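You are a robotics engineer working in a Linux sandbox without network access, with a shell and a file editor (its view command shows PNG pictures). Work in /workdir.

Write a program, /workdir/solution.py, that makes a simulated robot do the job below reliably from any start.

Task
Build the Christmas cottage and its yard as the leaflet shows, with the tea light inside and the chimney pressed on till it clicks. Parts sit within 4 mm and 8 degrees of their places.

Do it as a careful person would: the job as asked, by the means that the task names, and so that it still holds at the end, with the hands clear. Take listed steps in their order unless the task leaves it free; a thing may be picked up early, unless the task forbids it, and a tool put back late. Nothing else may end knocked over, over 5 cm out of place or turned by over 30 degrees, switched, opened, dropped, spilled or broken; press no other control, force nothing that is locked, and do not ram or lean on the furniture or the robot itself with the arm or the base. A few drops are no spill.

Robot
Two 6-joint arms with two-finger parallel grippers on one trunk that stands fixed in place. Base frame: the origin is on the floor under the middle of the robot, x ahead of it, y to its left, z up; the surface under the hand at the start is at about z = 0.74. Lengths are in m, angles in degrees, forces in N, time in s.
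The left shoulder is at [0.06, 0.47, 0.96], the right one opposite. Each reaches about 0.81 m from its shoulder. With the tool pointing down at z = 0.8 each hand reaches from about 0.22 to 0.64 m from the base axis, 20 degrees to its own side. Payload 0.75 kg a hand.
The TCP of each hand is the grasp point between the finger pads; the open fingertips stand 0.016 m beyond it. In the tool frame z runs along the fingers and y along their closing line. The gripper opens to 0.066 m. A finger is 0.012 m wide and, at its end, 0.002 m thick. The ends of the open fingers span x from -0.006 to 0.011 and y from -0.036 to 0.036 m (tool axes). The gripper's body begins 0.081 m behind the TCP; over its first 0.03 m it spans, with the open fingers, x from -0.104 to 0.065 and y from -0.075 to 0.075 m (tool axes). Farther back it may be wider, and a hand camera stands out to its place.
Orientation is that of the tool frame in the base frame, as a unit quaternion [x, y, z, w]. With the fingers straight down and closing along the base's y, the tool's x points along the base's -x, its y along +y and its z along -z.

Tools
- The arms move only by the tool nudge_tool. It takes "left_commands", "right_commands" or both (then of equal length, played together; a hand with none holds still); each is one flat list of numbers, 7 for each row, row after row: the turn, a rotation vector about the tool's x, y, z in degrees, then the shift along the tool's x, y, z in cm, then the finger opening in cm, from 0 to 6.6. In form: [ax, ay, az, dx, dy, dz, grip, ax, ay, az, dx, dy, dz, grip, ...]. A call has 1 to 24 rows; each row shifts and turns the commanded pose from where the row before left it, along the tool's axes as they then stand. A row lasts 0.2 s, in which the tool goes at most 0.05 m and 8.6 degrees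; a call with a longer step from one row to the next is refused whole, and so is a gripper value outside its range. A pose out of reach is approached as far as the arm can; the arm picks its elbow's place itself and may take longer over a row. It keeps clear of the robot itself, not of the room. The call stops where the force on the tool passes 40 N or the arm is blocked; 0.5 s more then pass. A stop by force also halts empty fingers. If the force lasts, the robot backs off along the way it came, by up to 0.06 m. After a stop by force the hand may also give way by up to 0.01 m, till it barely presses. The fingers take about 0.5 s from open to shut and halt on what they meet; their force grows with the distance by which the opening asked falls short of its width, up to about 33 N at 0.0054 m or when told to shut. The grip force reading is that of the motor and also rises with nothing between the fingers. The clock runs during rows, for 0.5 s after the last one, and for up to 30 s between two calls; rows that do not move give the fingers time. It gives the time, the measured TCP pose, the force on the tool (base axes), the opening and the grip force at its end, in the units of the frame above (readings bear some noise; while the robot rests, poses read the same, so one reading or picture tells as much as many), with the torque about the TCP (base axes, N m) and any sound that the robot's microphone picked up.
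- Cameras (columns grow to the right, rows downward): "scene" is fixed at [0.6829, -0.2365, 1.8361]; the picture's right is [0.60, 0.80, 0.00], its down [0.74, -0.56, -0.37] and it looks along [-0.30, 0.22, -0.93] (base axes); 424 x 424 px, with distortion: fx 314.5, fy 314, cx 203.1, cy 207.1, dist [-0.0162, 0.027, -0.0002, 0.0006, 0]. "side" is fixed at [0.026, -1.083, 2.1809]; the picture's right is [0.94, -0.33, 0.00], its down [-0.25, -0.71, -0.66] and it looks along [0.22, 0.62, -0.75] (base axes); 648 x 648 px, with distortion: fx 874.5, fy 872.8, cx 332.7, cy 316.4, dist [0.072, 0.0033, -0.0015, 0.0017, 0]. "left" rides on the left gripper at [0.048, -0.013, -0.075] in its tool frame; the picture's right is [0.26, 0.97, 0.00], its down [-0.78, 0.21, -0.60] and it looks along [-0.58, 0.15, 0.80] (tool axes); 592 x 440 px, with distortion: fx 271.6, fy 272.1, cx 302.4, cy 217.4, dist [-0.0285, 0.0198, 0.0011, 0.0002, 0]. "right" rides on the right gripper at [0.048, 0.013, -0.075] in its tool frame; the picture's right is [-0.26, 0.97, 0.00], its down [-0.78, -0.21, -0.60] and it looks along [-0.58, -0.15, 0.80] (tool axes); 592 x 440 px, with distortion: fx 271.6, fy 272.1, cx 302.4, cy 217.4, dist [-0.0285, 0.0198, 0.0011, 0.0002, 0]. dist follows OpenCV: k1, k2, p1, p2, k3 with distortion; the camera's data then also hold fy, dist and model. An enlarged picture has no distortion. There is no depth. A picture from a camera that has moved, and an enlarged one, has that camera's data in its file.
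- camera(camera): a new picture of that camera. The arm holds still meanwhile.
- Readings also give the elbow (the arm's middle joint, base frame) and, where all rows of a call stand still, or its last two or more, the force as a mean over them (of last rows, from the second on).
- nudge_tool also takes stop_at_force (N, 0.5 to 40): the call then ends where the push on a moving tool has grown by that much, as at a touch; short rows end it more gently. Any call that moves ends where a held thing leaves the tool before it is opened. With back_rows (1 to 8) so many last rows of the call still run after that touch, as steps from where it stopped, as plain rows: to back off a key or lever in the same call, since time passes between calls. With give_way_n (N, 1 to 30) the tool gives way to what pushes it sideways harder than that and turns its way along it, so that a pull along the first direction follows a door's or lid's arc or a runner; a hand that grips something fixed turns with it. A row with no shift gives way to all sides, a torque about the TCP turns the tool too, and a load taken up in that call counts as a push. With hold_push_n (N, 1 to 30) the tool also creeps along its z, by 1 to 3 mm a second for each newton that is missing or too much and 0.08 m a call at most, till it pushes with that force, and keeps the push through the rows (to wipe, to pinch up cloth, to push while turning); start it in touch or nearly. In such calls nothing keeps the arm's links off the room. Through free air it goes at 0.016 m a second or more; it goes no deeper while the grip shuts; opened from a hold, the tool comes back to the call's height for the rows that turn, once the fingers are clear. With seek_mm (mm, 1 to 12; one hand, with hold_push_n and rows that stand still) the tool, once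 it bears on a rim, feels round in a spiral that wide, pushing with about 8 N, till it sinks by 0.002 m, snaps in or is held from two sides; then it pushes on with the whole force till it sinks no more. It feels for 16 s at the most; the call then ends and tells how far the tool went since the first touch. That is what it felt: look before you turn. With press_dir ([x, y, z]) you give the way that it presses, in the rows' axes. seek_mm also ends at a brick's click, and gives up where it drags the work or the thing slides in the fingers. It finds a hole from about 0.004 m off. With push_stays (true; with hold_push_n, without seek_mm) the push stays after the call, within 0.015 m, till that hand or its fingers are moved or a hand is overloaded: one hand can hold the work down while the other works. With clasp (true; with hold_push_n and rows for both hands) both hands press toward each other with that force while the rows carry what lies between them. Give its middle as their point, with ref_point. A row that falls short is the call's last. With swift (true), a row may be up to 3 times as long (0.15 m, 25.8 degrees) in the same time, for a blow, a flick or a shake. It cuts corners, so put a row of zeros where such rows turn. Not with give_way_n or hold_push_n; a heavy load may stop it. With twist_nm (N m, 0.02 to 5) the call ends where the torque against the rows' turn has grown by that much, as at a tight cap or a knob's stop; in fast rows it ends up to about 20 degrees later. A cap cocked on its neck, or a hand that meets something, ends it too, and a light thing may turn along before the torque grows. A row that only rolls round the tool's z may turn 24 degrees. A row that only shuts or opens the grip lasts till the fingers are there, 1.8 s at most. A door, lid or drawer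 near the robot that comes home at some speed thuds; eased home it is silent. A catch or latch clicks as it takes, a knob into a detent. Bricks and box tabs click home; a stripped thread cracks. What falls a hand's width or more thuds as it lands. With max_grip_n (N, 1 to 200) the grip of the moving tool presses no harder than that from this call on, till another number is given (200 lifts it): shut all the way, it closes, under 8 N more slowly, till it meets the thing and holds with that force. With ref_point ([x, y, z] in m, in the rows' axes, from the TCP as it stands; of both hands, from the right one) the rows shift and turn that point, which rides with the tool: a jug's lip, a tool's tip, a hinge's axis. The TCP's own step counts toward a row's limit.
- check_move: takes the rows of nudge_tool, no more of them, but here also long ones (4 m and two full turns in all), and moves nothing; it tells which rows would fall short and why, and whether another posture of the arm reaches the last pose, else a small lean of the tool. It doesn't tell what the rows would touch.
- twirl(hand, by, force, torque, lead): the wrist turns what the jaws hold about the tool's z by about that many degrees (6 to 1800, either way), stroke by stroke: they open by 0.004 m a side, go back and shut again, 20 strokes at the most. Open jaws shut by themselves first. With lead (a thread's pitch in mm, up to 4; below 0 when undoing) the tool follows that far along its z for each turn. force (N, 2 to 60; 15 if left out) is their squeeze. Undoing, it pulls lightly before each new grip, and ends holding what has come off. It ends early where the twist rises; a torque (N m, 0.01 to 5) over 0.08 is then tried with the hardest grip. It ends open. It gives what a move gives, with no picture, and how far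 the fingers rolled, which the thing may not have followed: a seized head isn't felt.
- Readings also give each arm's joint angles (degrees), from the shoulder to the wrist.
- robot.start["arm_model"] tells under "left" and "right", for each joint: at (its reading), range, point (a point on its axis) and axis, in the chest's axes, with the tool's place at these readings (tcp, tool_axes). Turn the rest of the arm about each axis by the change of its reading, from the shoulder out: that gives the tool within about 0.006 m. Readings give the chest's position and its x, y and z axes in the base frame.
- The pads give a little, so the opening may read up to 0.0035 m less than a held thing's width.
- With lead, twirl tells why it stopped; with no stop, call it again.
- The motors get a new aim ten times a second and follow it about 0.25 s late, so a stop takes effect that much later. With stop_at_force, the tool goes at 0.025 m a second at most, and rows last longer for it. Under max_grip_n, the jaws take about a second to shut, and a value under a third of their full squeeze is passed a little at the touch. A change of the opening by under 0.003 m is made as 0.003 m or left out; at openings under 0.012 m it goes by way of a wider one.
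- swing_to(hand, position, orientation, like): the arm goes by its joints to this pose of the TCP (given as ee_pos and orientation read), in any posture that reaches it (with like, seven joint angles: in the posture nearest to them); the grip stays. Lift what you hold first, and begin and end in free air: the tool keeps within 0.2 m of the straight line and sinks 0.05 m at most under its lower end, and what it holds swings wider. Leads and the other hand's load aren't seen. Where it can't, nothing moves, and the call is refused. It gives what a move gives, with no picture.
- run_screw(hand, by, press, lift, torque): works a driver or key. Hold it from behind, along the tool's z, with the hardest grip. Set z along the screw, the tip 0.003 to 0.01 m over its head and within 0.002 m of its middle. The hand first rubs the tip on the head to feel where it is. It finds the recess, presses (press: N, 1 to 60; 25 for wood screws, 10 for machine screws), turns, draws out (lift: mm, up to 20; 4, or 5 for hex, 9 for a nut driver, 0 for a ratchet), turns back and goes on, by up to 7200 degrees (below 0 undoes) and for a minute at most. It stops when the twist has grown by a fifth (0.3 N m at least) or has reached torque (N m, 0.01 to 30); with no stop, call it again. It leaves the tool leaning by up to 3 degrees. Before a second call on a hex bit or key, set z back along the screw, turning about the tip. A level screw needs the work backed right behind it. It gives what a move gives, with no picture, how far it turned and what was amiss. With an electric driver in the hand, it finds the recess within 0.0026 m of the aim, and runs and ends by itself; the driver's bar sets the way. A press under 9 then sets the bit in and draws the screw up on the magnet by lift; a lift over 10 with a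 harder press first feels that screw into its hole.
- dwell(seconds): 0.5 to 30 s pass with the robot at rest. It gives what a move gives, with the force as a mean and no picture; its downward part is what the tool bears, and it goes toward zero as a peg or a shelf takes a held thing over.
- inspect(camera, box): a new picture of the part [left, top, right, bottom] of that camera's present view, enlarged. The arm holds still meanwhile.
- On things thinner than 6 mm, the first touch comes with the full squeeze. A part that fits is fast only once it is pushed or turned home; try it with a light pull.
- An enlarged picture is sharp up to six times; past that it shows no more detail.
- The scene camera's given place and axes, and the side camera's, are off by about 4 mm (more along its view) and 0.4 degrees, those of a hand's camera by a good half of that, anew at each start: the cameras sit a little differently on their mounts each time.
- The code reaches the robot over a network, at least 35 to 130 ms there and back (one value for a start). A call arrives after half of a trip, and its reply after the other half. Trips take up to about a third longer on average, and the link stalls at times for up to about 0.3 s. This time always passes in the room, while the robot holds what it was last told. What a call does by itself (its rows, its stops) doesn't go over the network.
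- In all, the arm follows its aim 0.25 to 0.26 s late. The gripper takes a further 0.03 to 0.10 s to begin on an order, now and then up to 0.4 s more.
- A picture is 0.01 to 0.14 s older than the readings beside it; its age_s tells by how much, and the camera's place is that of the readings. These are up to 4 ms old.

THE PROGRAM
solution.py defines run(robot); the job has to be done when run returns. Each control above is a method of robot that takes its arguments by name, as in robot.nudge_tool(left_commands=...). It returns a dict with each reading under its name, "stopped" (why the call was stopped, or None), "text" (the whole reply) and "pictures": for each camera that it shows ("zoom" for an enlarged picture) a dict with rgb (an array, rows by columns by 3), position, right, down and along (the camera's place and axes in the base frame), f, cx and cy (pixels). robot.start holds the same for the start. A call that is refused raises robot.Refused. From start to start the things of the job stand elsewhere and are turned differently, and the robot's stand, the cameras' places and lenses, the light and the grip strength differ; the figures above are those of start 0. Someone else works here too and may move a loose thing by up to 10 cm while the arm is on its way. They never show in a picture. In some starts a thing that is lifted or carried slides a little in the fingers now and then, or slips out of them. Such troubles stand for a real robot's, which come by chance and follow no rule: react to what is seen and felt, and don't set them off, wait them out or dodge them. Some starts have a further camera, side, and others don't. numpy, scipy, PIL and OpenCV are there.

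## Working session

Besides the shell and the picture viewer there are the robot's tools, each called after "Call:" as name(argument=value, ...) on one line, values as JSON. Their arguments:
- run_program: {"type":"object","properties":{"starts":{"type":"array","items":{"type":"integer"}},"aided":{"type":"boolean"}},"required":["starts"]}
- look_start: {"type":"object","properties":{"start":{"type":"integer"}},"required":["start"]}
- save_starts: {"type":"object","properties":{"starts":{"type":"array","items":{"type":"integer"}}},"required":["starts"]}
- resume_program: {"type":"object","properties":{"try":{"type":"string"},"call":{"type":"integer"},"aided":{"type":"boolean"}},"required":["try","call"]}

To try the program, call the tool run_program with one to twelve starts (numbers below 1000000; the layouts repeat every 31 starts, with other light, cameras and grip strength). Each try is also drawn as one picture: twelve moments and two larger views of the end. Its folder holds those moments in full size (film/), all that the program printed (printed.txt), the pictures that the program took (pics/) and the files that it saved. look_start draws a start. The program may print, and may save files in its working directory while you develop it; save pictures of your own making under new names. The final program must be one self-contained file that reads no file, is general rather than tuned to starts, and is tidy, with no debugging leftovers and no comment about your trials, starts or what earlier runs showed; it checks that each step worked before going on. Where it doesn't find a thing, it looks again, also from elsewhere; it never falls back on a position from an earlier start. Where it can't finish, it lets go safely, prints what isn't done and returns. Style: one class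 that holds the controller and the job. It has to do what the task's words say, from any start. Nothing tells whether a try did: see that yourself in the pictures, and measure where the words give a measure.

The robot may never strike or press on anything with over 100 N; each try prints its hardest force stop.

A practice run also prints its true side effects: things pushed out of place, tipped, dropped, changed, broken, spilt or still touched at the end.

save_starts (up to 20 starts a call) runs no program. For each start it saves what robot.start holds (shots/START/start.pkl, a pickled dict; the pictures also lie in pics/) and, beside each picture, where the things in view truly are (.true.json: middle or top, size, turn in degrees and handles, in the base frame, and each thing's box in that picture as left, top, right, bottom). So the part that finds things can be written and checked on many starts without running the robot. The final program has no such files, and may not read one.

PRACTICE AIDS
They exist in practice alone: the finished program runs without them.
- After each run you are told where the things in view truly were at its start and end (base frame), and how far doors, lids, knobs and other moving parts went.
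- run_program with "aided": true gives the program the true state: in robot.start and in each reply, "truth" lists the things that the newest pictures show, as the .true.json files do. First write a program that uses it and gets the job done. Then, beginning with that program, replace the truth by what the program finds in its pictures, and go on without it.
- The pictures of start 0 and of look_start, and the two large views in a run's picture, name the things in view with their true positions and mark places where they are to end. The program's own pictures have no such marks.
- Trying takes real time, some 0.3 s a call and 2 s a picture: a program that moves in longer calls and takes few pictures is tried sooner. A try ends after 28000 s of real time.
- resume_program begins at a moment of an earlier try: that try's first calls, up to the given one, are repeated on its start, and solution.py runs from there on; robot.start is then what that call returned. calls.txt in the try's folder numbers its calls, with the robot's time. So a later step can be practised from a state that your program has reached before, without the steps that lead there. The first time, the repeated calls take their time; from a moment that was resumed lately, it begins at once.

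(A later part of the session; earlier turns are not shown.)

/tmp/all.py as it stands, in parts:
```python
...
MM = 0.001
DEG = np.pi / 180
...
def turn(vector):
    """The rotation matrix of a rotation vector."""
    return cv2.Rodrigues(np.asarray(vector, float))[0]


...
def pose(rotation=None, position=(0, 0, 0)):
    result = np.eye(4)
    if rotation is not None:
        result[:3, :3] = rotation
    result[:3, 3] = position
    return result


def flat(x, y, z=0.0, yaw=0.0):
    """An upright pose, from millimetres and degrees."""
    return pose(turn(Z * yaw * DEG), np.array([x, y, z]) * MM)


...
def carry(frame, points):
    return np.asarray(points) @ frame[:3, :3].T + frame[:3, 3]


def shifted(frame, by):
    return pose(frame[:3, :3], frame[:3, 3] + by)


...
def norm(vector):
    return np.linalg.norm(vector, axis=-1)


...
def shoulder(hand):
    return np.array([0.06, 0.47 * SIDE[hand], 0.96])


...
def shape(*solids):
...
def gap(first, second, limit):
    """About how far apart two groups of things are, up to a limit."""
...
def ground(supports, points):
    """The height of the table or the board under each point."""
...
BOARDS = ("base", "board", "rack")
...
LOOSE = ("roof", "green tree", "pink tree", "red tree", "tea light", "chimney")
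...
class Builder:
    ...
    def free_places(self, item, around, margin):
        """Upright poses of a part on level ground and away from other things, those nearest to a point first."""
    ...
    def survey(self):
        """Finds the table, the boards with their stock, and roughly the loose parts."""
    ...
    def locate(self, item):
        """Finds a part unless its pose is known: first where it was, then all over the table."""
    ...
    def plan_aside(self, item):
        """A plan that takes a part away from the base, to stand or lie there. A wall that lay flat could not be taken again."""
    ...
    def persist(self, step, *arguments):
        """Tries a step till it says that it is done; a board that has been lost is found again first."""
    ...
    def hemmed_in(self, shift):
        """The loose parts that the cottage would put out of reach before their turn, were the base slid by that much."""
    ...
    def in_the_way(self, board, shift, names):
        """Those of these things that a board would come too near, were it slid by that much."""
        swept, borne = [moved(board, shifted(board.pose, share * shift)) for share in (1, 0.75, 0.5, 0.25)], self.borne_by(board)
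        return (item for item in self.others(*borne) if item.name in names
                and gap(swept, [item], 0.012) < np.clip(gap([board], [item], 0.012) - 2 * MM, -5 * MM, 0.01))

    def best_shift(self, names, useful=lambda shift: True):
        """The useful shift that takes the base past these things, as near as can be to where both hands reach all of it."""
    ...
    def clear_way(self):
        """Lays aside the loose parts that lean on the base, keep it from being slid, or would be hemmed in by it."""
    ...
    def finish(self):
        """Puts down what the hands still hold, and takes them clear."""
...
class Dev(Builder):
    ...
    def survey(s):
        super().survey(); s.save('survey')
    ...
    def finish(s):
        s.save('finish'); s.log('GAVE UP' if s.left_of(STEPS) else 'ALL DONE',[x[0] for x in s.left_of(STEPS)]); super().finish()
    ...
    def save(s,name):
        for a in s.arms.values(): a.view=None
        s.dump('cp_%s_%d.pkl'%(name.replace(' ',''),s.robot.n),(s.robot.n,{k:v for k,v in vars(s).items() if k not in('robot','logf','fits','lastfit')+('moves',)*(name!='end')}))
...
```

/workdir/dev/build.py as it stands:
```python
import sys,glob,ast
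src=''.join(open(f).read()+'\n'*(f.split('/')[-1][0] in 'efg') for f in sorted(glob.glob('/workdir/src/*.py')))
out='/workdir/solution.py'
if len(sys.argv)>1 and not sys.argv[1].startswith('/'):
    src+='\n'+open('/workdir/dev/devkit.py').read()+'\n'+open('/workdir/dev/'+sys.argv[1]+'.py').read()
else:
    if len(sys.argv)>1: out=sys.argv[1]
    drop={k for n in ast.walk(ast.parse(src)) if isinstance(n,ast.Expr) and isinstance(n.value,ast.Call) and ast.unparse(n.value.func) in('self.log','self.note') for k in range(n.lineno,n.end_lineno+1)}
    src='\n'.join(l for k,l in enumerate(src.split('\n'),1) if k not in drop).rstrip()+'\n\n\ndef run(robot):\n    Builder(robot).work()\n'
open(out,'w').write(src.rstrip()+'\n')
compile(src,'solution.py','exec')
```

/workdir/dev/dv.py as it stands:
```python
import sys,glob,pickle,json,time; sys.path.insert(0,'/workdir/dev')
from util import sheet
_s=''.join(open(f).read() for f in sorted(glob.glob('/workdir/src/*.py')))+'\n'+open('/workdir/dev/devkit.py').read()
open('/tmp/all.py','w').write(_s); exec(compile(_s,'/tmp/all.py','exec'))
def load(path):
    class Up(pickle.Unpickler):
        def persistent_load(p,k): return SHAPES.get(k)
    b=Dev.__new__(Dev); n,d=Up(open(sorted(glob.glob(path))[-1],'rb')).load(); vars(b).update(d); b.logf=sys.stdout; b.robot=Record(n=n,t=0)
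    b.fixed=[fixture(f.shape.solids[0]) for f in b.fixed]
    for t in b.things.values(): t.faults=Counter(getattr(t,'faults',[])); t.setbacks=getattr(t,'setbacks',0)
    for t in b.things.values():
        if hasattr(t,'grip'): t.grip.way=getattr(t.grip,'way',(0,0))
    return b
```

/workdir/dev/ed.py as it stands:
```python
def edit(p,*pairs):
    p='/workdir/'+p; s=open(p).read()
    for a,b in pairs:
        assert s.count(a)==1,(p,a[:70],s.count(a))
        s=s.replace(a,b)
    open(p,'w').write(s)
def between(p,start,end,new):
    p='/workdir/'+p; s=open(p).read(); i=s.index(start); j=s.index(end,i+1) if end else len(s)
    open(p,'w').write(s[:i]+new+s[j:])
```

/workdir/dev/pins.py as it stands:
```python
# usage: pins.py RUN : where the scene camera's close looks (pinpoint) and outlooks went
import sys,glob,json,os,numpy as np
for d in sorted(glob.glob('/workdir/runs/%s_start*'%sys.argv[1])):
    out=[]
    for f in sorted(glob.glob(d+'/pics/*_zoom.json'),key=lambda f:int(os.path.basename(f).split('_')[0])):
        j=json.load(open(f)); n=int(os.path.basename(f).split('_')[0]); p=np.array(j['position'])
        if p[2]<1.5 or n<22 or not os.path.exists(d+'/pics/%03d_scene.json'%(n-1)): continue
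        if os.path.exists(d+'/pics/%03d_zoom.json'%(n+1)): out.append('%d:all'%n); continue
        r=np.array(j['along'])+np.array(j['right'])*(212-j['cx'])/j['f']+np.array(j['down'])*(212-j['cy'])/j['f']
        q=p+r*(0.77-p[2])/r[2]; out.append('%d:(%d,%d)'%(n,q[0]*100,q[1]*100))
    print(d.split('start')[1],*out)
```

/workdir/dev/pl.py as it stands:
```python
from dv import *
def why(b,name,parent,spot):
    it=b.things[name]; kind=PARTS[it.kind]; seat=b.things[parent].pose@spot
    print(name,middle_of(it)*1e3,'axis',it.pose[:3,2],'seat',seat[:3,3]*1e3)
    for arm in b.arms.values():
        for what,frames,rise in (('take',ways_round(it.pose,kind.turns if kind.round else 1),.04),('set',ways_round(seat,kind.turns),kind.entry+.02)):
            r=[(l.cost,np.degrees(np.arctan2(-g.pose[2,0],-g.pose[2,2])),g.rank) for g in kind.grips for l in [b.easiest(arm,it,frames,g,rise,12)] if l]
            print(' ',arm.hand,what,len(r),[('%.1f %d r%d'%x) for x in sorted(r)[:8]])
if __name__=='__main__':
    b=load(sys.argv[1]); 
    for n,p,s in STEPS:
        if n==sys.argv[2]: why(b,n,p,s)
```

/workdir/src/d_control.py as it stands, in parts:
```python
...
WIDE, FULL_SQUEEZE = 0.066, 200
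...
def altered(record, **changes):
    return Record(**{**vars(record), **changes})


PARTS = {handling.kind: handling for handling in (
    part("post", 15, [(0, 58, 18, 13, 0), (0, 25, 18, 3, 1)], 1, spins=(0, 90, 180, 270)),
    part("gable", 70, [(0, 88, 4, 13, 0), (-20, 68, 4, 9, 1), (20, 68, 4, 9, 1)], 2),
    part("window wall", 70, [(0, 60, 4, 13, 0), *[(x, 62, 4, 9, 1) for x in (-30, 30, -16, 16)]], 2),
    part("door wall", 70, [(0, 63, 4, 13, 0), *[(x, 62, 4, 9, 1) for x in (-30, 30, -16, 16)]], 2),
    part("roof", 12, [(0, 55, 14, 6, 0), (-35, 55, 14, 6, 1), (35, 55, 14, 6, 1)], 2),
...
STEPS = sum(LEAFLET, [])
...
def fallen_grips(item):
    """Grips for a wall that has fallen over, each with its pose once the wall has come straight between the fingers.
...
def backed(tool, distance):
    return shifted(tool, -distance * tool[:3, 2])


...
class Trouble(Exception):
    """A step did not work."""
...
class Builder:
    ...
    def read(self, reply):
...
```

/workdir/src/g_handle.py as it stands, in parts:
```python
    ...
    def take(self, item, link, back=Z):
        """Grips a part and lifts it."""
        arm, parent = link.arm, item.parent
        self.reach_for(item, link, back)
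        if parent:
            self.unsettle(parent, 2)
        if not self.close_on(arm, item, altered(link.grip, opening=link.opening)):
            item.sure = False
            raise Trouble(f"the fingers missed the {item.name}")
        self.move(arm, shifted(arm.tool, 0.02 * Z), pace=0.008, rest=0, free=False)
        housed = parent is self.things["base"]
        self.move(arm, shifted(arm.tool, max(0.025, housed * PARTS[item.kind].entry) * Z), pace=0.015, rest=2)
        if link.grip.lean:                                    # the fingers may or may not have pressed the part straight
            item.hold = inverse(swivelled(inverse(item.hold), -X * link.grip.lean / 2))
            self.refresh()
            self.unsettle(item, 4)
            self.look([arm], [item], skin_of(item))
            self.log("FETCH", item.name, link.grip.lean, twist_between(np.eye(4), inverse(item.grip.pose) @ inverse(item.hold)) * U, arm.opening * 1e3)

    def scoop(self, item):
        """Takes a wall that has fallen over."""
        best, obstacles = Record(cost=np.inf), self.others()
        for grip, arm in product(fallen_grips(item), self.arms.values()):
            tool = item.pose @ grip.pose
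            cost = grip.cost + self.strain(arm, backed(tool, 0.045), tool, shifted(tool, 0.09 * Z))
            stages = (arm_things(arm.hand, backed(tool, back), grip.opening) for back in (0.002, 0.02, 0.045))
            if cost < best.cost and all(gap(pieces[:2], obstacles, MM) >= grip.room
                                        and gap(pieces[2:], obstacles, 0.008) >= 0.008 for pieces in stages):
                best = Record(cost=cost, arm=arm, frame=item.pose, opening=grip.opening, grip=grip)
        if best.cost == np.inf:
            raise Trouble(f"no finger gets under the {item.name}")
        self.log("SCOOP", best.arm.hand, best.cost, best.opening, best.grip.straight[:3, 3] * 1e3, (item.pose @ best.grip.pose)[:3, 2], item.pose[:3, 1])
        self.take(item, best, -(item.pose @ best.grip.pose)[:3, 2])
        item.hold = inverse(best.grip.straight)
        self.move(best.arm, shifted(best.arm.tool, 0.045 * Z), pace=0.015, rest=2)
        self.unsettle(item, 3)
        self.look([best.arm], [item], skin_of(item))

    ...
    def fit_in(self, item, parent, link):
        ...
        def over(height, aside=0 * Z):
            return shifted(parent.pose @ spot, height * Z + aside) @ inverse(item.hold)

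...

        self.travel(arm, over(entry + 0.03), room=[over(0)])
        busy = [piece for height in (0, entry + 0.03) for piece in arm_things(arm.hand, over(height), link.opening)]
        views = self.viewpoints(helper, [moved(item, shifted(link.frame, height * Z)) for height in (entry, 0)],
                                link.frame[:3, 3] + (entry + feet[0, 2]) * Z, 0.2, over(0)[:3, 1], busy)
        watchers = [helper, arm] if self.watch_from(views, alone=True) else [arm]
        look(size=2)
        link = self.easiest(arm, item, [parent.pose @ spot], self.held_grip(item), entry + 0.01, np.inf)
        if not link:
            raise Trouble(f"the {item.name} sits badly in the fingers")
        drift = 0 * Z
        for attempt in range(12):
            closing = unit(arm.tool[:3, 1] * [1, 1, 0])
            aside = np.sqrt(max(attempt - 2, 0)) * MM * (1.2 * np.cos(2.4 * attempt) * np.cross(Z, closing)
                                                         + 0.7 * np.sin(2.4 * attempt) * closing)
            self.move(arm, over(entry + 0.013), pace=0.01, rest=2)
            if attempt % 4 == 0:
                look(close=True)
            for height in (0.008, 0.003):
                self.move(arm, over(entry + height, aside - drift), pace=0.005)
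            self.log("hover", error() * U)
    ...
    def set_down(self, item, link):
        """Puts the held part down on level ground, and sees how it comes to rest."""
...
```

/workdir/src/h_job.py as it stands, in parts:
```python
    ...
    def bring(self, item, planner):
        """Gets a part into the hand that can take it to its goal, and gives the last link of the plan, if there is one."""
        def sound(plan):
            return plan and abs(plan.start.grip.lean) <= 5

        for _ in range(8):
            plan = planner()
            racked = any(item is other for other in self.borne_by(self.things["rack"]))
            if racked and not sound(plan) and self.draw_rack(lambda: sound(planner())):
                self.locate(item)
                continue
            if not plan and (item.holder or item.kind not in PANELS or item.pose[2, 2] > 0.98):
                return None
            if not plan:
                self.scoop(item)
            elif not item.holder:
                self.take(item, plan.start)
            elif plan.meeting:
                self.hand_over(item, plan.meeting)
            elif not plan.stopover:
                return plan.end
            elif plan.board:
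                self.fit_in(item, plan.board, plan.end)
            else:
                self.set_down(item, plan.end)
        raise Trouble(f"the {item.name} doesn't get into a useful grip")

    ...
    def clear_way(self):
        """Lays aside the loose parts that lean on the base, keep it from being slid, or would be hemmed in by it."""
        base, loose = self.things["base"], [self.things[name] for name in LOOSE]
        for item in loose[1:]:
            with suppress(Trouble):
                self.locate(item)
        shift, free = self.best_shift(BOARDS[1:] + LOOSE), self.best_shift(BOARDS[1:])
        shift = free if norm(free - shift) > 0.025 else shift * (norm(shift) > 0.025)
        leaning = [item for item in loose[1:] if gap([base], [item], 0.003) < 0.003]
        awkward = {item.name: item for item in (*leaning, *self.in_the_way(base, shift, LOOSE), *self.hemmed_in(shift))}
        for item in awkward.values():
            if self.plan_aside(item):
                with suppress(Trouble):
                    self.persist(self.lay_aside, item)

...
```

```bash
cd /workdir; grep -n "def grip_pose" -A 135 src/*.py | cut -d- -f3- | cut -c1-140; grep -n "def joints_for" -B 30 -A 28 src/a_geom.py | cut -d- -f2-
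```

```text
src/d_control.py:32:def grip_pose(point, depth, spin, tilt):
    """The tool's pose with a point that far from its fingertips. A positive tilt lowers the hand's camera."""
    rotation = turn(Z * spin * DEG) @ turn(-Y * tilt * DEG) @ DOWN
    return pose(rotation, point - rotation @ [PADS[0], 0, 0.017 - depth])


def swivelled(tool, angles):
    """The tool's pose turned about its pads, by a rotation vector in its own axes and in degrees."""
    return tool @ pose(turn(angles * DEG), PADS) @ pose(None, -PADS)


def eye_pose(arm, target, distance, elevation, azimuth):
    """The tool's pose from which its camera sees a target past the fingers."""
    sight = turn(Z * azimuth * DEG) @ turn(Y * elevation * DEG) @ X
    rotation = turn(Z * (azimuth - 15 * SIDE[arm.hand]) * DEG) @ turn(Y * (elevation - 68) * DEG) @ DOWN
    return pose(rotation, target - sight * distance - rotation @ arm.lens[:3, 3])


def part(kind, entry, holds, turns, spins=(0, 180), play=8, gentle=None, ends=()):
    """How a kind of part is handled, from millimetres and degrees.

    entry: how far over its seat it begins to go in; holds: where it may be taken, each as x, z, its width there,
    the distance from the fingertips and a cost; turns: in how many ways round it fits; spins: from which
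    sides it can be taken; play: the room that is left to each open finger; gentle: by their numbers, the squeeze
    for holds that are frail, or on a cone that would be squeezed out; ends: holds from its top to its foot, for
    when it lies, each as z, its length there and the distance from the fingertips.
    """
    tilts = [sign * tilt for tilt in (10, 20, 30, 38, 45, 52, 60, 75, 90, 105, 120, 135, 150) for sign in (1, -1)] + [0]
    ways = [(grip_pose(np.array([x, 0, z]) * MM, depth * MM, spin, tilt), width, cost + ((tilt - 15) / 35) ** 2, rank)
            for rank, (x, z, width, depth, cost) in enumerate(holds) for spin in ((0,) if turns > 4 else spins) for tilt in tilts]
    ways += [(pose(turn(X * side * DEG), Z * z * MM) @ grip_pose(Z * abs(tilt) / 14 * MM, depth * MM, spin, tilt),
              width, 5, len(holds))
             for z, width, depth in ends for spin in (0, 180)
             for side, tilt in ([(90, 0)] if turns > 4 else product((90, -90), (0, 20, -20, 40, -40)))]
    grips = [Record(pose=tool, width=width * MM, opening=min((width + 2 * play) * MM, WIDE), cost=cost, rank=rank,
                    way=(rank, index), squeeze=(gentle or {}).get(rank, FULL_SQUEEZE), lean=0)
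             for index, (tool, width, cost, rank) in enumerate(ways)
             if gap(fingers(tool, (width + 4) * MM), [thing(kind, np.eye(4))], MM) > 0]
    return Record(kind=kind, entry=entry * MM, grips=sorted(grips, key=lambda grip: grip.cost), turns=turns, round=turns > 4)


def altered(record, **changes):
    return Record(**{**vars(record), **changes})


PARTS = {handling.kind: handling for handling in (
    part("post", 15, [(0, 58, 18, 13, 0), (0, 25, 18, 3, 1)], 1, spins=(0, 90, 180, 270)),
    part("gable", 70, [(0, 88, 4, 13, 0), (-20, 68, 4, 9, 1), (20, 68, 4, 9, 1)], 2),
    part("window wall", 70, [(0, 60, 4, 13, 0), *[(x, 62, 4, 9, 1) for x in (-30, 30, -16, 16)]], 2),
    part("door wall", 70, [(0, 63, 4, 13, 0), *[(x, 62, 4, 9, 1) for x in (-30, 30, -16, 16)]], 2),
    part("roof", 12, [(0, 55, 14, 6, 0), (-35, 55, 14, 6, 1), (35, 55, 14, 6, 1)], 2),
    part("fence", 12, [(0, 23, 6, 13, 0), (-28, 25, 9, 9, 1), (28, 25, 9, 9, 1)], 2, ends=[(18, 32, 2)]),
    part("tea light", 5, [(0, 13.5, 38, 5, 0), (0, 9, 38, 9, 1)], 72, play=7, gentle={0: 12, 1: 12, 2: 12}, ends=[(9, 18, -7)]),
    part("chimney", 12, [(0, 28.5, 21, 7, 0), (0, 13, 17, 5, 1), (0, 6, 17, 5, 1)], 24, ends=[(15.5, 31, 4)]),
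    part("green tree", 12, [(0, 20, 41, 7, 0), (0, 64, 25, 9, 0), (0, 88, 15, 8, 1.5), (0, 4, 22, 6, 2)], 24,
         play=9, gentle={1: 10, 2: 10}),
    part("red tree", 12, [(0, 20, 37, 7, 0), (0, 52, 25, 9, 0), (0, 71, 15, 8, 1.5), (0, 4, 22, 6, 2)], 24,
         play=9, gentle={1: 8, 2: 8}),
    part("pink tree", 12, [(0, 20, 33, 7, 0), (0, 40, 25, 9, 0), (0, 58, 14, 6, 5), (0, 4, 22, 6, 2)], 24,
         play=9, gentle={1: 5, 2: 5}),
    part("snowman", 12, [(0, 39, 23, 10, 0), (0, 15, 32, 8, 1), (0, 52, 22, 8, 1)], 24),
    part("lamp", 12, [(0, 76, 19, 11, 0), (0, 7, 15, 5, 1), (0, 38, 5.4, 9, 1)], 24))}
BOARDS = ("base", "board", "rack")
STOCK = {
    "rack": [*[(f"post {index + 1}", "post", (x, -110)) for index, x in enumerate((98, 32, -34, -100))],
             ("gable 1", "gable", (-85, 10)), ("gable 2", "gable", (-85, 85)),
             ("door wall", "door wall", (-65, -50)), ("window wall", "window wall", (65, -50))],
    "board": [("snowman", "snowman", BOARD_HOLES["snowman"]), ("lamp", "lamp", BOARD_HOLES["lamp"]),
              ("fence 1", "fence", (75, -50)), ("fence 2", "fence", (75, -105))],
}
LOOSE = ("roof", "green tree", "pink tree", "red tree", "tea light", "chimney")
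LEAFLET = [                                                   # picture by picture: each part, on what it goes, and where
    [(f"post {index + 1}", "base", flat(x, y, 0, 90 * index)) for index, (x, y) in enumerate(SOCKETS)],
    [("tea light", "base", flat(0, 35))],
    [("gable 1", "base", flat(53, 35, 0, 90)), ("gable 2", "base", flat(-53, 35, 0, 90))],
    [("window wall", "base", flat(0, 72))],
    [("door wall", "base", flat(0, -2))],
    [("roof", "base", flat(0, 35, 62))],
    [("chimney", "roof", flat(0, 0, 60.5))],
    [(name, "base", flat(*YARD_HOLES[name])) for name in ("green tree", "pink tree", "red tree")],
    [(name, "base", flat(*YARD_HOLES[name])) for name in ("snowman", "lamp")],
    [("fence 1", "base", flat(-58, -86)), ("fence 2", "base", flat(58, -86))],
]
STEPS = sum(LEAFLET, [])


def stances(kind):
    """The ways in which a thing may rest: rotations, and for each how deep it sits in a hole."""
    if kind in BOARDS + ("roof",):
        ways = [(yaw, tilt, 0, 0) for yaw in range(0, 360, 10) for tilt in ((0, 12) if kind == "roof" else (0,))]
    else:
        spins, sink = ((0,) if PARTS[kind].round else (0, 90, 180, 270)), -SHAPES[kind].skin[:, 2].min()
        tilts = [45, 90, 104, 135] + [15] * (kind in PANELS)
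        ways = [(yaw, tilt, spin, 0) for yaw in range(0, 360, 20) for tilt in tilts for spin in spins]
        ways += [(yaw, tilt, 0, depth) for yaw in range(0, 360, 360 if PARTS[kind].round else 15)
                 for tilt, depth in ((0, 0), (0, sink), (180, 0))]
    ways = np.array(ways, float)
    return Rotation.from_euler("ZXZ", ways[:, :3], degrees=True).as_matrix(), ways[:, 3]


def ways_round(frame, turns):
    """The poses that a part with that much symmetry can't be told from; a round one's first has its y axis level."""
    start = np.arctan2(frame[2, 1], frame[2, 0]) / DEG if turns > 4 else 0
    return [frame @ flat(0, 0, 0, start + 360 * index / turns) for index in range(turns)]


def fallen_grips(item):
    """Grips for a wall that has fallen over, each with its pose once the wall has come straight between the fingers.

    One finger goes under an edge; or, where the jaws just span the wall, they take it from edge to edge.
    """
    def by_edge(point, inward, side, lean, offset):
        rotation = turn(np.cross(up, inward) * lean * DEG) @ np.c_[np.cross(side * up, inward), side * up, inward]
        return pose(rotation, point - rotation @ [PADS[0], -side * offset, 0.007])

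    body, up, usual = item.shape.solids[0], Y * np.sign(item.pose[2, 1]), PARTS[item.kind].grips[0]
    for plane in body.planes[np.abs(body.planes[:, 1]) < 0.5]:
        ends = body.corners[(body.corners @ plane[:3] + plane[3] > -0.1 * MM) & (body.corners @ up < 0)]
        for share, side, lean in product((0.2, 0.35, 0.5, 0.65, 0.8), (1, -1), range(0, 56, 5)):
            edge = ([share, 1 - share] @ ends, -plane[:3], side)
            yield altered(usual, pose=by_edge(*edge, lean, 0.012), straight=by_edge(*edge, 0, 0.002), opening=0.03, room=MM,
                          rank=-1, cost=(lean / 25) ** 2 + 2 * abs(share - 0.5) - plane[2] + 3 * item.faults[-1])
    for z, spin, tilt in product((48, 35, 60), (90, 270), (0, 15, -15)) if np.ptp(body.corners[:, 0]) < WIDE else ():
        tool = pose(tip_over(Z, up), Z * z * MM) @ grip_pose(Z * abs(tilt) / 14 * MM, 1.7 * MM, spin, tilt)
        yield altered(usual, pose=tool, straight=tool, width=np.ptp(body.corners[:, 0]), opening=WIDE, room=0,
                      rank=-2, cost=5 + abs(z - 48) / 12 + abs(tilt) / 5 + item.faults[-2])


def tipping(first, second):
    """The twist from one pose to another, apart from any turn about their z axes."""
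    return np.r_[second[:3, 3] - first[:3, 3], turn_of(tip_over(first[:3, 2], second[:3, 2]))]


def difference(kind, first, second):
    """The twist from one pose of a thing to another, apart from what its symmetry hides."""
    if kind in PARTS and PARTS[kind].round:

SIDE = {"left": 1, "right": -1}
UPPER_ARM = np.array([0.05955, 0, 0.3])
FOREARM, HAND = 0.3, 0.1997
JOINT_LOW = np.array([-169, -98, 26, -120, 12, -169]) * DEG   # short of the stops, and of a straight elbow or wrist
JOINT_HIGH = np.array([169, 68.5, 172, 120, 120, 169]) * DEG
DOWN = np.diag([-1.0, 1.0, -1.0])


def shoulder(hand):
    return np.array([0.06, 0.47 * SIDE[hand], 0.96])


def chain(hand, joints):
    """The tool's pose, and each joint's point and axis."""
    upward = -SIDE[hand] * Z
    rotation, position, points, axes = np.eye(3), shoulder(hand), [], []
    for angle, axis, link in zip(joints, (upward, Y, Y, upward, Y, upward),
                                 (0 * Z, UPPER_ARM, FOREARM * Z, 0 * Z, 0 * Z, HAND * Z)):
        points.append(position)
        axes.append(rotation @ axis)
        rotation = rotation @ turn(axis * angle)
        position = position + rotation @ link
    return pose(rotation, position), np.array(points), np.array(axes)


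def tool_at(hand, joints):
    return chain(hand, joints)[0]


125:def joints_for(hand, tool):
    """The elbow-up joint angles for a tool pose, or None where it is too far."""
    sign, upper = -SIDE[hand], norm(UPPER_ARM)
    wrist = tool[:3, 3] - HAND * tool[:3, 2] - shoulder(hand)
    cosine = (wrist @ wrist - upper ** 2 - FOREARM ** 2) / (2 * upper * FOREARM)
    if abs(cosine) > 1:
        return None
    bend, crank = np.arccos(cosine), np.arctan2(UPPER_ARM[0], UPPER_ARM[2])
    waist = np.arctan2(wrist[1], wrist[0])
    lift = (np.arctan2(norm(wrist[:2]), wrist[2]) - crank
            - np.arctan2(FOREARM * np.sin(bend), upper + FOREARM * cosine))
    rest = (turn(Z * waist) @ turn(Y * (lift + bend + crank))).T @ tool[:3, :3]
    return np.array([sign * waist, lift, bend + crank, sign * np.arctan2(rest[1, 2], rest[0, 2]),
                     np.arccos(np.clip(rest[2, 2], -1, 1)), sign * np.arctan2(rest[2, 1], -rest[2, 0])])
```

```bash
cd /workdir/dev; cat > t131.py <<'E'
from pl import *
b=load('/tmp/tape/063_start191/cp_s191*'); it=b.things['green tree']; base=b.things['base']
print('gap',gap([base],[it],0.01), it.parent and it.parent.name, it.sure)
why(b,'green tree','base',flat(-103,62))
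t=time.time(); print(b.plan_aside(it) is not None, time.time()-t)
for around in ([0.45, -0.5], [0.45, -0.3], [0.4, 0.4], [0.3, -0.3], [0.3, 0.3]):
    for place in islice(b.free_places(it, np.array(around), 0.04), 1): print(around,place[:3,3])
shift, free = b.best_shift(BOARDS[1:] + LOOSE), b.best_shift(BOARDS[1:]); print(shift,free)
print([t.name for t in b.in_the_way(base,shift,LOOSE)])
print([t.name for t in b.hemmed_in(shift)])
E
OMP_NUM_THREADS=1 python t131.py 2>&1 | tail -40
```

```text
gap -0.0019003297652040983 None False
green tree [ 588.85 -116.81  771.14] axis [0.23 0.86 0.46] seat [583.43 117.09 760.14]
  left take 0 []
  left set 35 ['0.1 -20 r1', '0.1 -20 r2', '0.1 20 r1', '0.1 -29 r2', '0.1 29 r2', '0.1 29 r1', '0.1 -29 r1', '0.2 20 r2']
  right take 19 ['0.3 105 r2', '0.3 105 r1', '0.4 90 r2', '0.4 90 r0', '0.4 -105 r2', '0.4 -90 r2', '0.8 -90 r1', '0.8 90 r1']
  right set 0 []
[15 0s] PLAN green tree 0.1s start right 90/r0 0.41 end right 90/r0 0.03  [ 440. -455.  767.] = 0.9
True 0.14568233489990234
[0.45, -0.5] [ 0.44 -0.5   0.75]
[0.45, -0.3] [ 0.5  -0.36  0.77]
[0.4, 0.4] [0.68 0.52 0.75]
[0.3, -0.3] [ 0.48 -0.38  0.77]
[0.3, 0.3] [0.48 0.08 0.77]
[-0.14  0.02  0.  ] [-0.14  0.02  0.  ]
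[]
[15 0s] PLAN green tree 9.1s start right 90/r0 0.41 end left 20/r1 0.06 meet 20/r1 0.0 [440. 141. 760.] = 9.5
[]
```

```bash
cd /workdir; cat > dev/exp25.py <<'E'
CAP=200
def body(b):
    b.survey(); it=b.things['green tree']; b.locate(it)
    print('gap to base mm',gap([b.things['base']],[it],0.02)*1e3, it.pose[:3,3], it.pose[:3,2])
E
python dev/build.py exp25
```

```text
(no output)
```

Call:
run_program(starts=[191], aided=true)

```text
start 191: the program ran to its end; ended at 71 s after 27 calls; force stops 0; side effects: none; picture: runs/064_start191/film.png
truly, at the start (base frame, m): snowy yard base middle [0.519, 0.016, 0.752], turned -91.0 degrees; grooved corner post middle [0.365, 0.451, 0.785], turned -95.0 degrees; grooved corner post middle [0.359, 0.386, 0.785], turned -95.0 degrees; grooved corner post middle [0.354, 0.32, 0.785], turned -95.0 degrees; grooved corner post middle [0.348, 0.254, 0.785], turned -95.0 degrees; door wall middle [0.421, 0.412, 0.793], turned -95.0 degrees; window wall middle [0.411, 0.282, 0.793], turned -95.0 degrees; gable wall middle [0.483, 0.427, 0.812], turned -95.0 degrees; gable wall middle [0.558, 0.42, 0.812], turned -95.0 degrees; battery tea light middle [0.286, -0.382, 0.759], turned 100.0 degrees; cottage roof middle [0.552, 0.271, 0.794], turned -74.0 degrees; picket fence middle [0.358, -0.378, 0.77], turned -91.0 degrees; picket fence middle [0.413, -0.379, 0.77], turned -91.0 degrees; green brush tree middle [0.587, -0.121, 0.775], turned 110.0 degrees; pink brush tree middle [0.559, -0.301, 0.786], turned -91.0 degrees; red brush tree middle [0.618, -0.312, 0.788], turned -166.0 degrees
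truly, at the end (base frame, m): snowy yard base middle [0.519, 0.016, 0.752], turned -91.0 degrees; grooved corner post middle [0.365, 0.451, 0.785], turned -95.0 degrees; grooved corner post middle [0.359, 0.386, 0.785], turned -95.0 degrees; grooved corner post middle [0.354, 0.32, 0.785], turned -95.0 degrees; grooved corner post middle [0.348, 0.254, 0.785], turned -95.0 degrees; door wall middle [0.421, 0.412, 0.793], turned -95.0 degrees; window wall middle [0.411, 0.282, 0.793], turned -95.0 degrees; gable wall middle [0.483, 0.427, 0.812], turned -95.0 degrees; gable wall middle [0.558, 0.42, 0.812], turned -95.0 degrees; battery tea light middle [0.286, -0.382, 0.759], turned 100.0 degrees; cottage roof middle [0.552, 0.271, 0.794], turned -74.0 degrees; picket fence middle [0.358, -0.378, 0.77], turned -91.0 degrees; picket fence middle [0.413, -0.379, 0.77], turned -91.0 degrees; green brush tree middle [0.587, -0.121, 0.775], turned 110.0 degrees; pink brush tree middle [0.559, -0.301, 0.786], turned -91.0 degrees; red brush tree middle [0.618, -0.312, 0.788], turned -166.0 degrees
gap to base mm 1.603415778404782 [ 0.58 -0.16  0.75] [0.11 0.83 0.54]
```

```bash
cd /workdir; cat > dev/exp25.py <<'E'
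CAP=200
def body(b):
    b.survey(); it=b.things['green tree']
    for n in LOOSE[1:]:
        b.locate(b.things[n]); print(n,'green gap mm',gap([b.things['base']],[it],0.02)*1e3,gap([b.things['base']],[it],0.003)*1e3, it.pose[:3,3]*1e3, it.pose[:3,2])
    b.save('located'); b.clear_way()
E
python dev/build.py exp25; cmp runs/064_start191/pics/024_zoom.png runs/063_start191/pics/024_zoom.png
```

```text
runs/064_start191/pics/024_zoom.png runs/063_start191/pics/024_zoom.png differ: byte 46, line 3
```

Call:
run_program(starts=[191], aided=true)

```text
start 191: the program ran to its end; ended at 195 s after 92 calls; force stops 0; side effects: none; picture: runs/065_start191/film.png
truly, at the start (base frame, m): snowy yard base middle [0.519, 0.016, 0.752], turned -91.0 degrees; grooved corner post middle [0.365, 0.451, 0.785], turned -95.0 degrees; grooved corner post middle [0.359, 0.386, 0.785], turned -95.0 degrees; grooved corner post middle [0.354, 0.32, 0.785], turned -95.0 degrees; grooved corner post middle [0.348, 0.254, 0.785], turned -95.0 degrees; door wall middle [0.421, 0.412, 0.793], turned -95.0 degrees; window wall middle [0.411, 0.282, 0.793], turned -95.0 degrees; gable wall middle [0.483, 0.427, 0.812], turned -95.0 degrees; gable wall middle [0.558, 0.42, 0.812], turned -95.0 degrees; battery tea light middle [0.286, -0.382, 0.759], turned 100.0 degrees; cottage roof middle [0.552, 0.271, 0.794], turned -74.0 degrees; picket fence middle [0.358, -0.378, 0.77], turned -91.0 degrees; picket fence middle [0.413, -0.379, 0.77], turned -91.0 degrees; green brush tree middle [0.587, -0.121, 0.775], turned 110.0 degrees; pink brush tree middle [0.559, -0.301, 0.786], turned -91.0 degrees; red brush tree middle [0.618, -0.312, 0.788], turned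 -166.0 degrees
truly, at the end (base frame, m): snowy yard base middle [0.519, 0.016, 0.752], turned -91.0 degrees; grooved corner post middle [0.365, 0.451, 0.785], turned -95.0 degrees; grooved corner post middle [0.359, 0.386, 0.785], turned -95.0 degrees; grooved corner post middle [0.354, 0.32, 0.785], turned -95.0 degrees; grooved corner post middle [0.348, 0.254, 0.785], turned -95.0 degrees; door wall middle [0.421, 0.412, 0.793], turned -95.0 degrees; window wall middle [0.411, 0.282, 0.793], turned -95.0 degrees; gable wall middle [0.483, 0.427, 0.812], turned -95.0 degrees; gable wall middle [0.558, 0.42, 0.812], turned -95.0 degrees; battery tea light middle [0.286, -0.382, 0.759], turned 100.0 degrees; cottage roof middle [0.552, 0.271, 0.794], turned -74.0 degrees; picket fence middle [0.358, -0.378, 0.77], turned -91.0 degrees; picket fence middle [0.413, -0.379, 0.77], turned -91.0 degrees; green brush tree middle [0.445, -0.502, 0.754], turned 129.0 degrees; pink brush tree middle [0.559, -0.301, 0.786], turned -91.0 degrees; red brush tree middle [0.618, -0.312, 0.788], turned -166.0 degrees
green tree green gap mm 1.8601905572687896 1.8601905572687896 [ 581.38 -160.21  749.65] [0.11 0.83 0.55]
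pink tree green gap mm 3.22665400755634 3.0 [ 581.38 -160.7   748.79] [0.11 0.83 0.55]
red tree green gap mm 2.547082850747562 2.547082850747562 [ 581.38 -160.24  748.41] [0.11 0.82 0.55]
tea light green gap mm 2.522627985537873 2.522627985537873 [ 581.37 -160.25  748.41] [0.11 0.83 0.55]
chimney green gap mm 2.7571052898369697 2.7571052898369697 [ 581.32 -160.47  748.47] [0.11 0.83 0.55]
```

```bash
cd /workdir; grep -v "see#" runs/065_start191/log.txt | cut -c1-200 | tail -32; sed -n 58,66p runs/065_start191/calls.txt
```

```text
[12 4s] BOARD base 36 0.89 0.91 [519.86  16.06 760.  ] -91.92
[12 4s] BOARD board 36 0.81 0.78 [ 462.82 -305.01  758.  ] -91.15
[12 4s] BOARD rack 36 0.86 0.86 [469.2  341.74 758.  ] -95.18
[27 70s] PIN#19 green tree True [ 586.71 -121.61  775.03] tilt 57 0.72/3.51/0.79 0.56/2.77/0.56 0.41/1.95/0.40 0.37/1.47/0.38 0.36/1.29/0.40
[36 83s] PIN#22 pink tree True [ 559.36 -299.24  786.21] tilt 0 0.70/1.91/0.74 0.41/1.42/0.59 0.39/1.33/0.42 0.38/1.29/0.48 0.36/1.28/0.43
[44 97s] PIN#25 red tree True [ 618.24 -311.23  788.76] tilt 0 0.72/2.10/0.84 0.56/1.44/0.53 0.48/1.33/0.50 0.54/1.24/0.59 0.31/1.04/0.39
[53 113s] PIN#28 tea light True [ 285.71 -380.89  758.71] tilt 90 0.86/1.87/0.92 0.61/1.59/0.31 0.71/1.57/0.70 0.75/1.49/0.32 0.62/1.43/0.40 0.35/1.87/0.29
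[56 127s]   doubt
[63 136s] PIN#31 chimney True [ 420.39 -268.83  768.4 ] tilt 86 0.69/1.15/0.92 0.31/0.55/0.36 0.29/0.48/0.49 0.25/0.44/0.27 0.13/0.22/0.33 0.35/1.15/0.91
[63 136s] PLAN green tree 8.8s start right 90/r0 0.54 end left 20/r1 0.06 meet 20/r1 0.0 [440. 141. 760.] = 9.6
[63 136s] PLAN green tree 0.3s start right 90/r0 0.54 end right 90/r0 0.03  [ 440. -455.  767.] = 1.0
[63 136s] ASIDE green tree
[63 136s] PLAN green tree 0.3s start right 90/r0 0.54 end right 90/r0 0.03  [ 440. -455.  767.] = 1.0
[71 161s] closed green tree 40.00 41.00 [0.17 0.   0.   0.   0.1  0.  ]
[73 164s] PLAN green tree 0.0s start right 90/r0 0.00 end right 90/r0 0.03  [ 440. -455.  767.] = 0.5
[77 173s]   seek#34 green tree 0.84>0.85
[83 181s]   doubt
[83 181s]   seek#36 green tree 0.50>0.82 -> [ 9.51  0.3  -0.76 -2.25  0.99 -3.86]
[92 195s] PIN#40 green tree True [ 445.46 -500.68  753.7 ] tilt 103 0.72/3.90/0.67 0.58/3.08/0.54 0.40/1.87/0.37 0.15/0.83/0.30 0.11/0.60/0.30
58 133.4 s nudge_tool
59 136.0 s nudge_tool
60 136.1 s camera
61 136.3 s inspect
62 136.4 s camera
63 136.5 s inspect
64 152.9 s nudge_tool
65 155.7 s nudge_tool
66 155.7 s camera
```

```bash
cd /workdir; cat > /tmp/e.py <<'E'
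import sys; sys.path.insert(0,'dev')
from ed import edit
edit('src/h_job.py',
("gap([base], [item], 0.003) < 0.003]","gap([base], [item], 0.007) < 0.007]"),
("""        if not link:
            item.sure = bool(item.holder)
            raise Trouble(f"no grip gets hold of the {item.name}")
        self.set_down(item, link)
""","""        if not link and not item.holder and PARTS[item.kind].round and item.pose[2, 2] < 0.5:
            self.scoop(item, slanted_grips(item))
            link = self.bring(item, lambda: self.plan_aside(item))
        if not link:
            item.sure = bool(item.holder)
            raise Trouble(f"no grip gets hold of the {item.name}")
        self.set_down(item, link)
"""),
("self.scoop(item)\n","self.scoop(item, fallen_grips(item))\n"))
edit('src/g_handle.py',
("""    def scoop(self, item):
        \"\"\"Takes a wall that has fallen over.\"\"\"""","""    def scoop(self, item, grips):
        \"\"\"Takes a part that has fallen over, by the best of these grips; the fingers come along their own length.\"\"\""""),
("product(fallen_grips(item), self.arms.values())","product(grips, self.arms.values())"),
("""            raise Trouble(f"no finger gets under""","""            item.sure = False
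            raise Trouble(f"no finger gets under"""))
edit('src/d_control.py',
("def tipping(first, second):","""def slanted_grips(item):
    \"\"\"Shallow grips for a round part that lies far off, likewise; the lower finger passes between it and the ground.\"\"\"
    for grip, spin, side, back in product(PARTS[item.kind].grips, range(0, 360, 3), (1, -1), range(5)):
        straight = flat(0, 0, 0, spin) @ backed(grip.pose, back * MM)
        _, closing, along, _ = item.pose[2] @ straight
        if grip.squeeze == FULL_SQUEEZE and along < -0.5 and side * closing > 0:
            yield altered(grip, pose=straight @ flat(0, 6 * side), straight=straight, room=0,
                          cost=back + 10 * closing ** 2 + 3 * item.faults[grip.rank])


def tipping(first, second):"""))
E
python /tmp/e.py; grep -n "def backed" -A4 src/*.py; cat > dev/t132.py <<'E'
from pl import *
b=load('../runs/065_start191/cp_located*'); it=b.things['green tree']; base=b.things['base']
base.pose=shifted(base.pose,np.array([-0.147,0.02,0]))
class Done(Exception): pass
def take(item,link,back=None): raise Done
b.take=take
for mid,az in (((.65,-.07),132),((.66,-.07),132),((.67,-.07),132),((.65,-.07),150),((.65,-.07),110),((.72,-.2),112),((.74,-.3),105),((.76,-.4),-90),((.78,-.4),-90)):
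    R=turn(Z*az*DEG)@turn(Y*103*DEG); it.pose=pose(R,np.r_[mid,0.7537]-R@it.shape.middle)
    t=time.time(); p=b.plan_aside(it) if len(sys.argv)>1 else None
    try: b.scoop(it,slanted_grips(it))
    except Done: r='ok'
    except Trouble as e: r=e
    print(mid,az,bool(p),r,'%.1fs'%(time.time()-t),norm((carry(it.pose,.02*Z)-shoulder('right'))[:2]))
E
cd dev; OMP_NUM_THREADS=1 python t132.py
```

```text
src/d_control.py:182:def backed(tool, distance):
src/d_control.py-183-    return shifted(tool, -distance * tool[:3, 2])
src/d_control.py-184-
src/d_control.py-185-
src/d_control.py-186-def on_edge(item, rotation):
[63 0s] SCOOP right 5.69 0.04 [-8.17  7.36  7.  ] [ 0.61  0.32 -0.72] [-0.74 -0.67  0.  ]
(0.65, -0.07) 132 False ok 2.2s 0.7168007223514203
[63 0s] SCOOP right 7.73 0.04 [-7.36  8.17  1.  ] [ 0.65  0.39 -0.65] [-0.74 -0.67  0.  ]
(0.66, -0.07) 132 False ok 2.1s 0.7252922344852589
(0.67, -0.07) 132 False no finger gets under the green tree 2.0s 0.7338217598611545
[63 0s] SCOOP right 9.48 0.06 [-9.91  8.02 26.52] [ 0.67  0.32 -0.67] [-0.5  -0.87  0.  ]
(0.65, -0.07) 150 False ok 2.0s 0.7244480183954408
[63 0s] SCOOP right 4.86 0.04 [-7.65  6.2  -1.74] [ 0.54  0.29 -0.79] [-0.94 -0.34  0.  ]
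(0.65, -0.07) 110 False ok 2.1s 0.7069488491598857
[63 0s] SCOOP right 9.18 0.06 [-10.4    9.37  23.  ] [ 0.68  0.1  -0.72] [-0.93 -0.37  0.  ]
(0.72, -0.2) 112 False ok 2.2s 0.7134470280062805
[63 0s] SCOOP right 4.42 0.04 [-8.55  6.92  7.  ] [ 0.65 -0.01 -0.76] [-0.97 -0.26  0.  ]
(0.74, -0.3) 105 False ok 2.1s 0.7018372645919687
[63 0s] SCOOP right 4.72 0.04 [-8.55 -6.92  7.  ] [ 0.63  0.17 -0.76] [1. 0. 0.]
(0.76, -0.4) -90 False ok 2.2s 0.7065278671077737
[63 0s] SCOOP right 7.68 0.04 [-7.36 -8.17  1.  ] [ 0.74  0.15 -0.65] [1. 0. 0.]
(0.78, -0.4) -90 False ok 2.2s 0.7263481444871047
```

```bash
cd /workdir; python - <<'E'
import re
s=open('src/d_control.py').read()
a=s.index('def slanted_grips'); b=s.index('def tipping')
s=s[:a]+'''def slanted_grips(item):
    """Such grips for a round part that lies far off: the hand leans so much that one finger passes under its bulge."""
    for grip, spin, play in product(PARTS[item.kind].grips, range(0, 360, 3), (14, 5)):
        tool = flat(0, 0, 0, spin) @ grip.pose
        _, closing, along, _ = item.pose[2] @ tool
        if along < -0.45:
            yield altered(grip, pose=tool, straight=tool, opening=grip.width + play * MM, room=MM,
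                          cost=10 * closing ** 2 + 5 * tool[2, 2] ** 2 + 10 / play + 3 * item.faults[grip.rank])


'''+s[b:]
open('src/d_control.py','w').write(s)
E
cd dev; OMP_NUM_THREADS=1 python t132.py; cd ..; cat > dev/exp26.py <<'E'
CAP=400
def body(b):
    b.survey()
    b.persist(b.build,*[s for s in STEPS if s[0]=='green tree'][0]); b.finish()
E
python dev/build.py exp26; grep -A2 -h "truly" runs/045_start90/*.txt | head; ls runs/045_start90 | head -30; python dev/pins.py 045 | grep ^90
```

```text
[63 0s] SCOOP right 6.21 0.04 [-8.17  7.36  7.  ] [ 0.61  0.32 -0.72] [-0.74 -0.67  0.  ]
(0.65, -0.07) 132 False ok 0.8s 0.7168007223514203
[63 0s] SCOOP right 7.31 0.04 [-7.78  7.78  7.  ] [ 0.63  0.35 -0.69] [-0.74 -0.67  0.  ]
(0.66, -0.07) 132 False ok 0.7s 0.7252922344852589
(0.67, -0.07) 132 False no finger gets under the green tree 0.7s 0.7338217598611545
(0.65, -0.07) 150 False no finger gets under the green tree 0.8s 0.7244480183954408
[63 0s] SCOOP right 5.52 0.04 [-7.65  6.2  -1.74] [ 0.54  0.29 -0.79] [-0.94 -0.34  0.  ]
(0.65, -0.07) 110 False ok 0.8s 0.7069488491598857
(0.72, -0.2) 112 False no finger gets under the green tree 0.8s 0.7134470280062805
[63 0s] SCOOP right 4.83 0.04 [-8.9   6.47  7.  ] [ 0.61 -0.02 -0.79] [-0.97 -0.26  0.  ]
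(0.74, -0.3) 105 False ok 0.8s 0.7018372645919687
[63 0s] SCOOP right 5.17 0.04 [-8.9  -6.47  7.  ] [ 0.59  0.18 -0.79] [1. 0. 0.]
(0.76, -0.4) -90 False ok 0.8s 0.7065278671077737
(0.78, -0.4) -90 False no finger gets under the green tree 0.7s 0.7263481444871047
calls.txt
film
film.png
pics
printed.txt
solution.py
90 30:(63,-21) 41:(53,-11) 53:(46,-51) 68:(39,-19) 77:(39,-19) 82:all 97:(37,-25) 138:(53,-11) 533:(57,29) 786:(58,8) 791:all 804:(77,-7) 814:(77,-7) 824:(77,-7) 834:(77,-7) 844:(77,-7) 854:(77,-7) 864:(77,-7) 874:(77,-7) 884:(77,-7)
```

Call:
resume_program(try="063_start191", call=123, aided=true)

```text
start 191: the program crashed; ended at 252 s after 0 calls; force stops 0; side effects: cottage post3 is still touched; picture: runs/066_start191/film.png
truly, at the start (base frame, m): snowy yard base middle [0.519, 0.016, 0.752], turned -91.0 degrees; grooved corner post middle [0.365, 0.451, 0.785], turned -95.0 degrees; grooved corner post middle [0.359, 0.386, 0.785], turned -95.0 degrees; grooved corner post middle [0.354, 0.32, 0.785], turned -95.0 degrees; grooved corner post middle [0.348, 0.254, 0.785], turned -95.0 degrees; door wall middle [0.421, 0.412, 0.793], turned -95.0 degrees; window wall middle [0.411, 0.282, 0.793], turned -95.0 degrees; gable wall middle [0.483, 0.427, 0.812], turned -95.0 degrees; gable wall middle [0.558, 0.42, 0.812], turned -95.0 degrees; battery tea light middle [0.286, -0.382, 0.759], turned 100.0 degrees; cottage roof middle [0.552, 0.271, 0.794], turned -74.0 degrees; picket fence middle [0.358, -0.378, 0.77], turned -91.0 degrees; picket fence middle [0.413, -0.379, 0.77], turned -91.0 degrees; green brush tree middle [0.587, -0.121, 0.775], turned 110.0 degrees; pink brush tree middle [0.559, -0.301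, 0.786], turned -91.0 degrees; red brush tree middle [0.618, -0.312, 0.788], turned -166.0 degrees
truly, at the end (base frame, m): snowy yard base middle [0.372, 0.038, 0.752], turned -92.0 degrees; grooved corner post middle [0.365, 0.451, 0.785], turned -95.0 degrees; grooved corner post middle [0.359, 0.386, 0.785], turned -95.0 degrees; grooved corner post middle [0.354, 0.32, 0.785], turned -95.0 degrees; grooved corner post middle [0.372, 0.091, 0.832], turned -91.0 degrees; door wall middle [0.421, 0.412, 0.793], turned -95.0 degrees; window wall middle [0.411, 0.282, 0.793], turned -95.0 degrees; gable wall middle [0.483, 0.426, 0.812], turned -95.0 degrees; gable wall middle [0.558, 0.42, 0.812], turned -95.0 degrees; battery tea light middle [0.286, -0.382, 0.759], turned 100.0 degrees; cottage roof middle [0.552, 0.271, 0.794], turned -74.0 degrees; picket fence middle [0.358, -0.378, 0.77], turned -91.0 degrees; picket fence middle [0.413, -0.379, 0.77], turned -91.0 degrees; green brush tree middle [0.65, -0.07, 0.754], turned 25.0 degrees; pink brush tree middle [0.559, -0.301, 0.786], turned -91.0 degrees; red brush tree middle [0.618, -0.312, 0.788], turned -166.0 degrees
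EXC
Traceback (most recent call last):
  File "solution.py", line 2703, in run
    b.save('end')
    ~~~~~~^^^^^^^
  File "solution.py", line 2690, in save
    for a in s.arms.values(): a.view=None
             ^^^^^^
AttributeError: 'Dev' object has no attribute 'arms'
```

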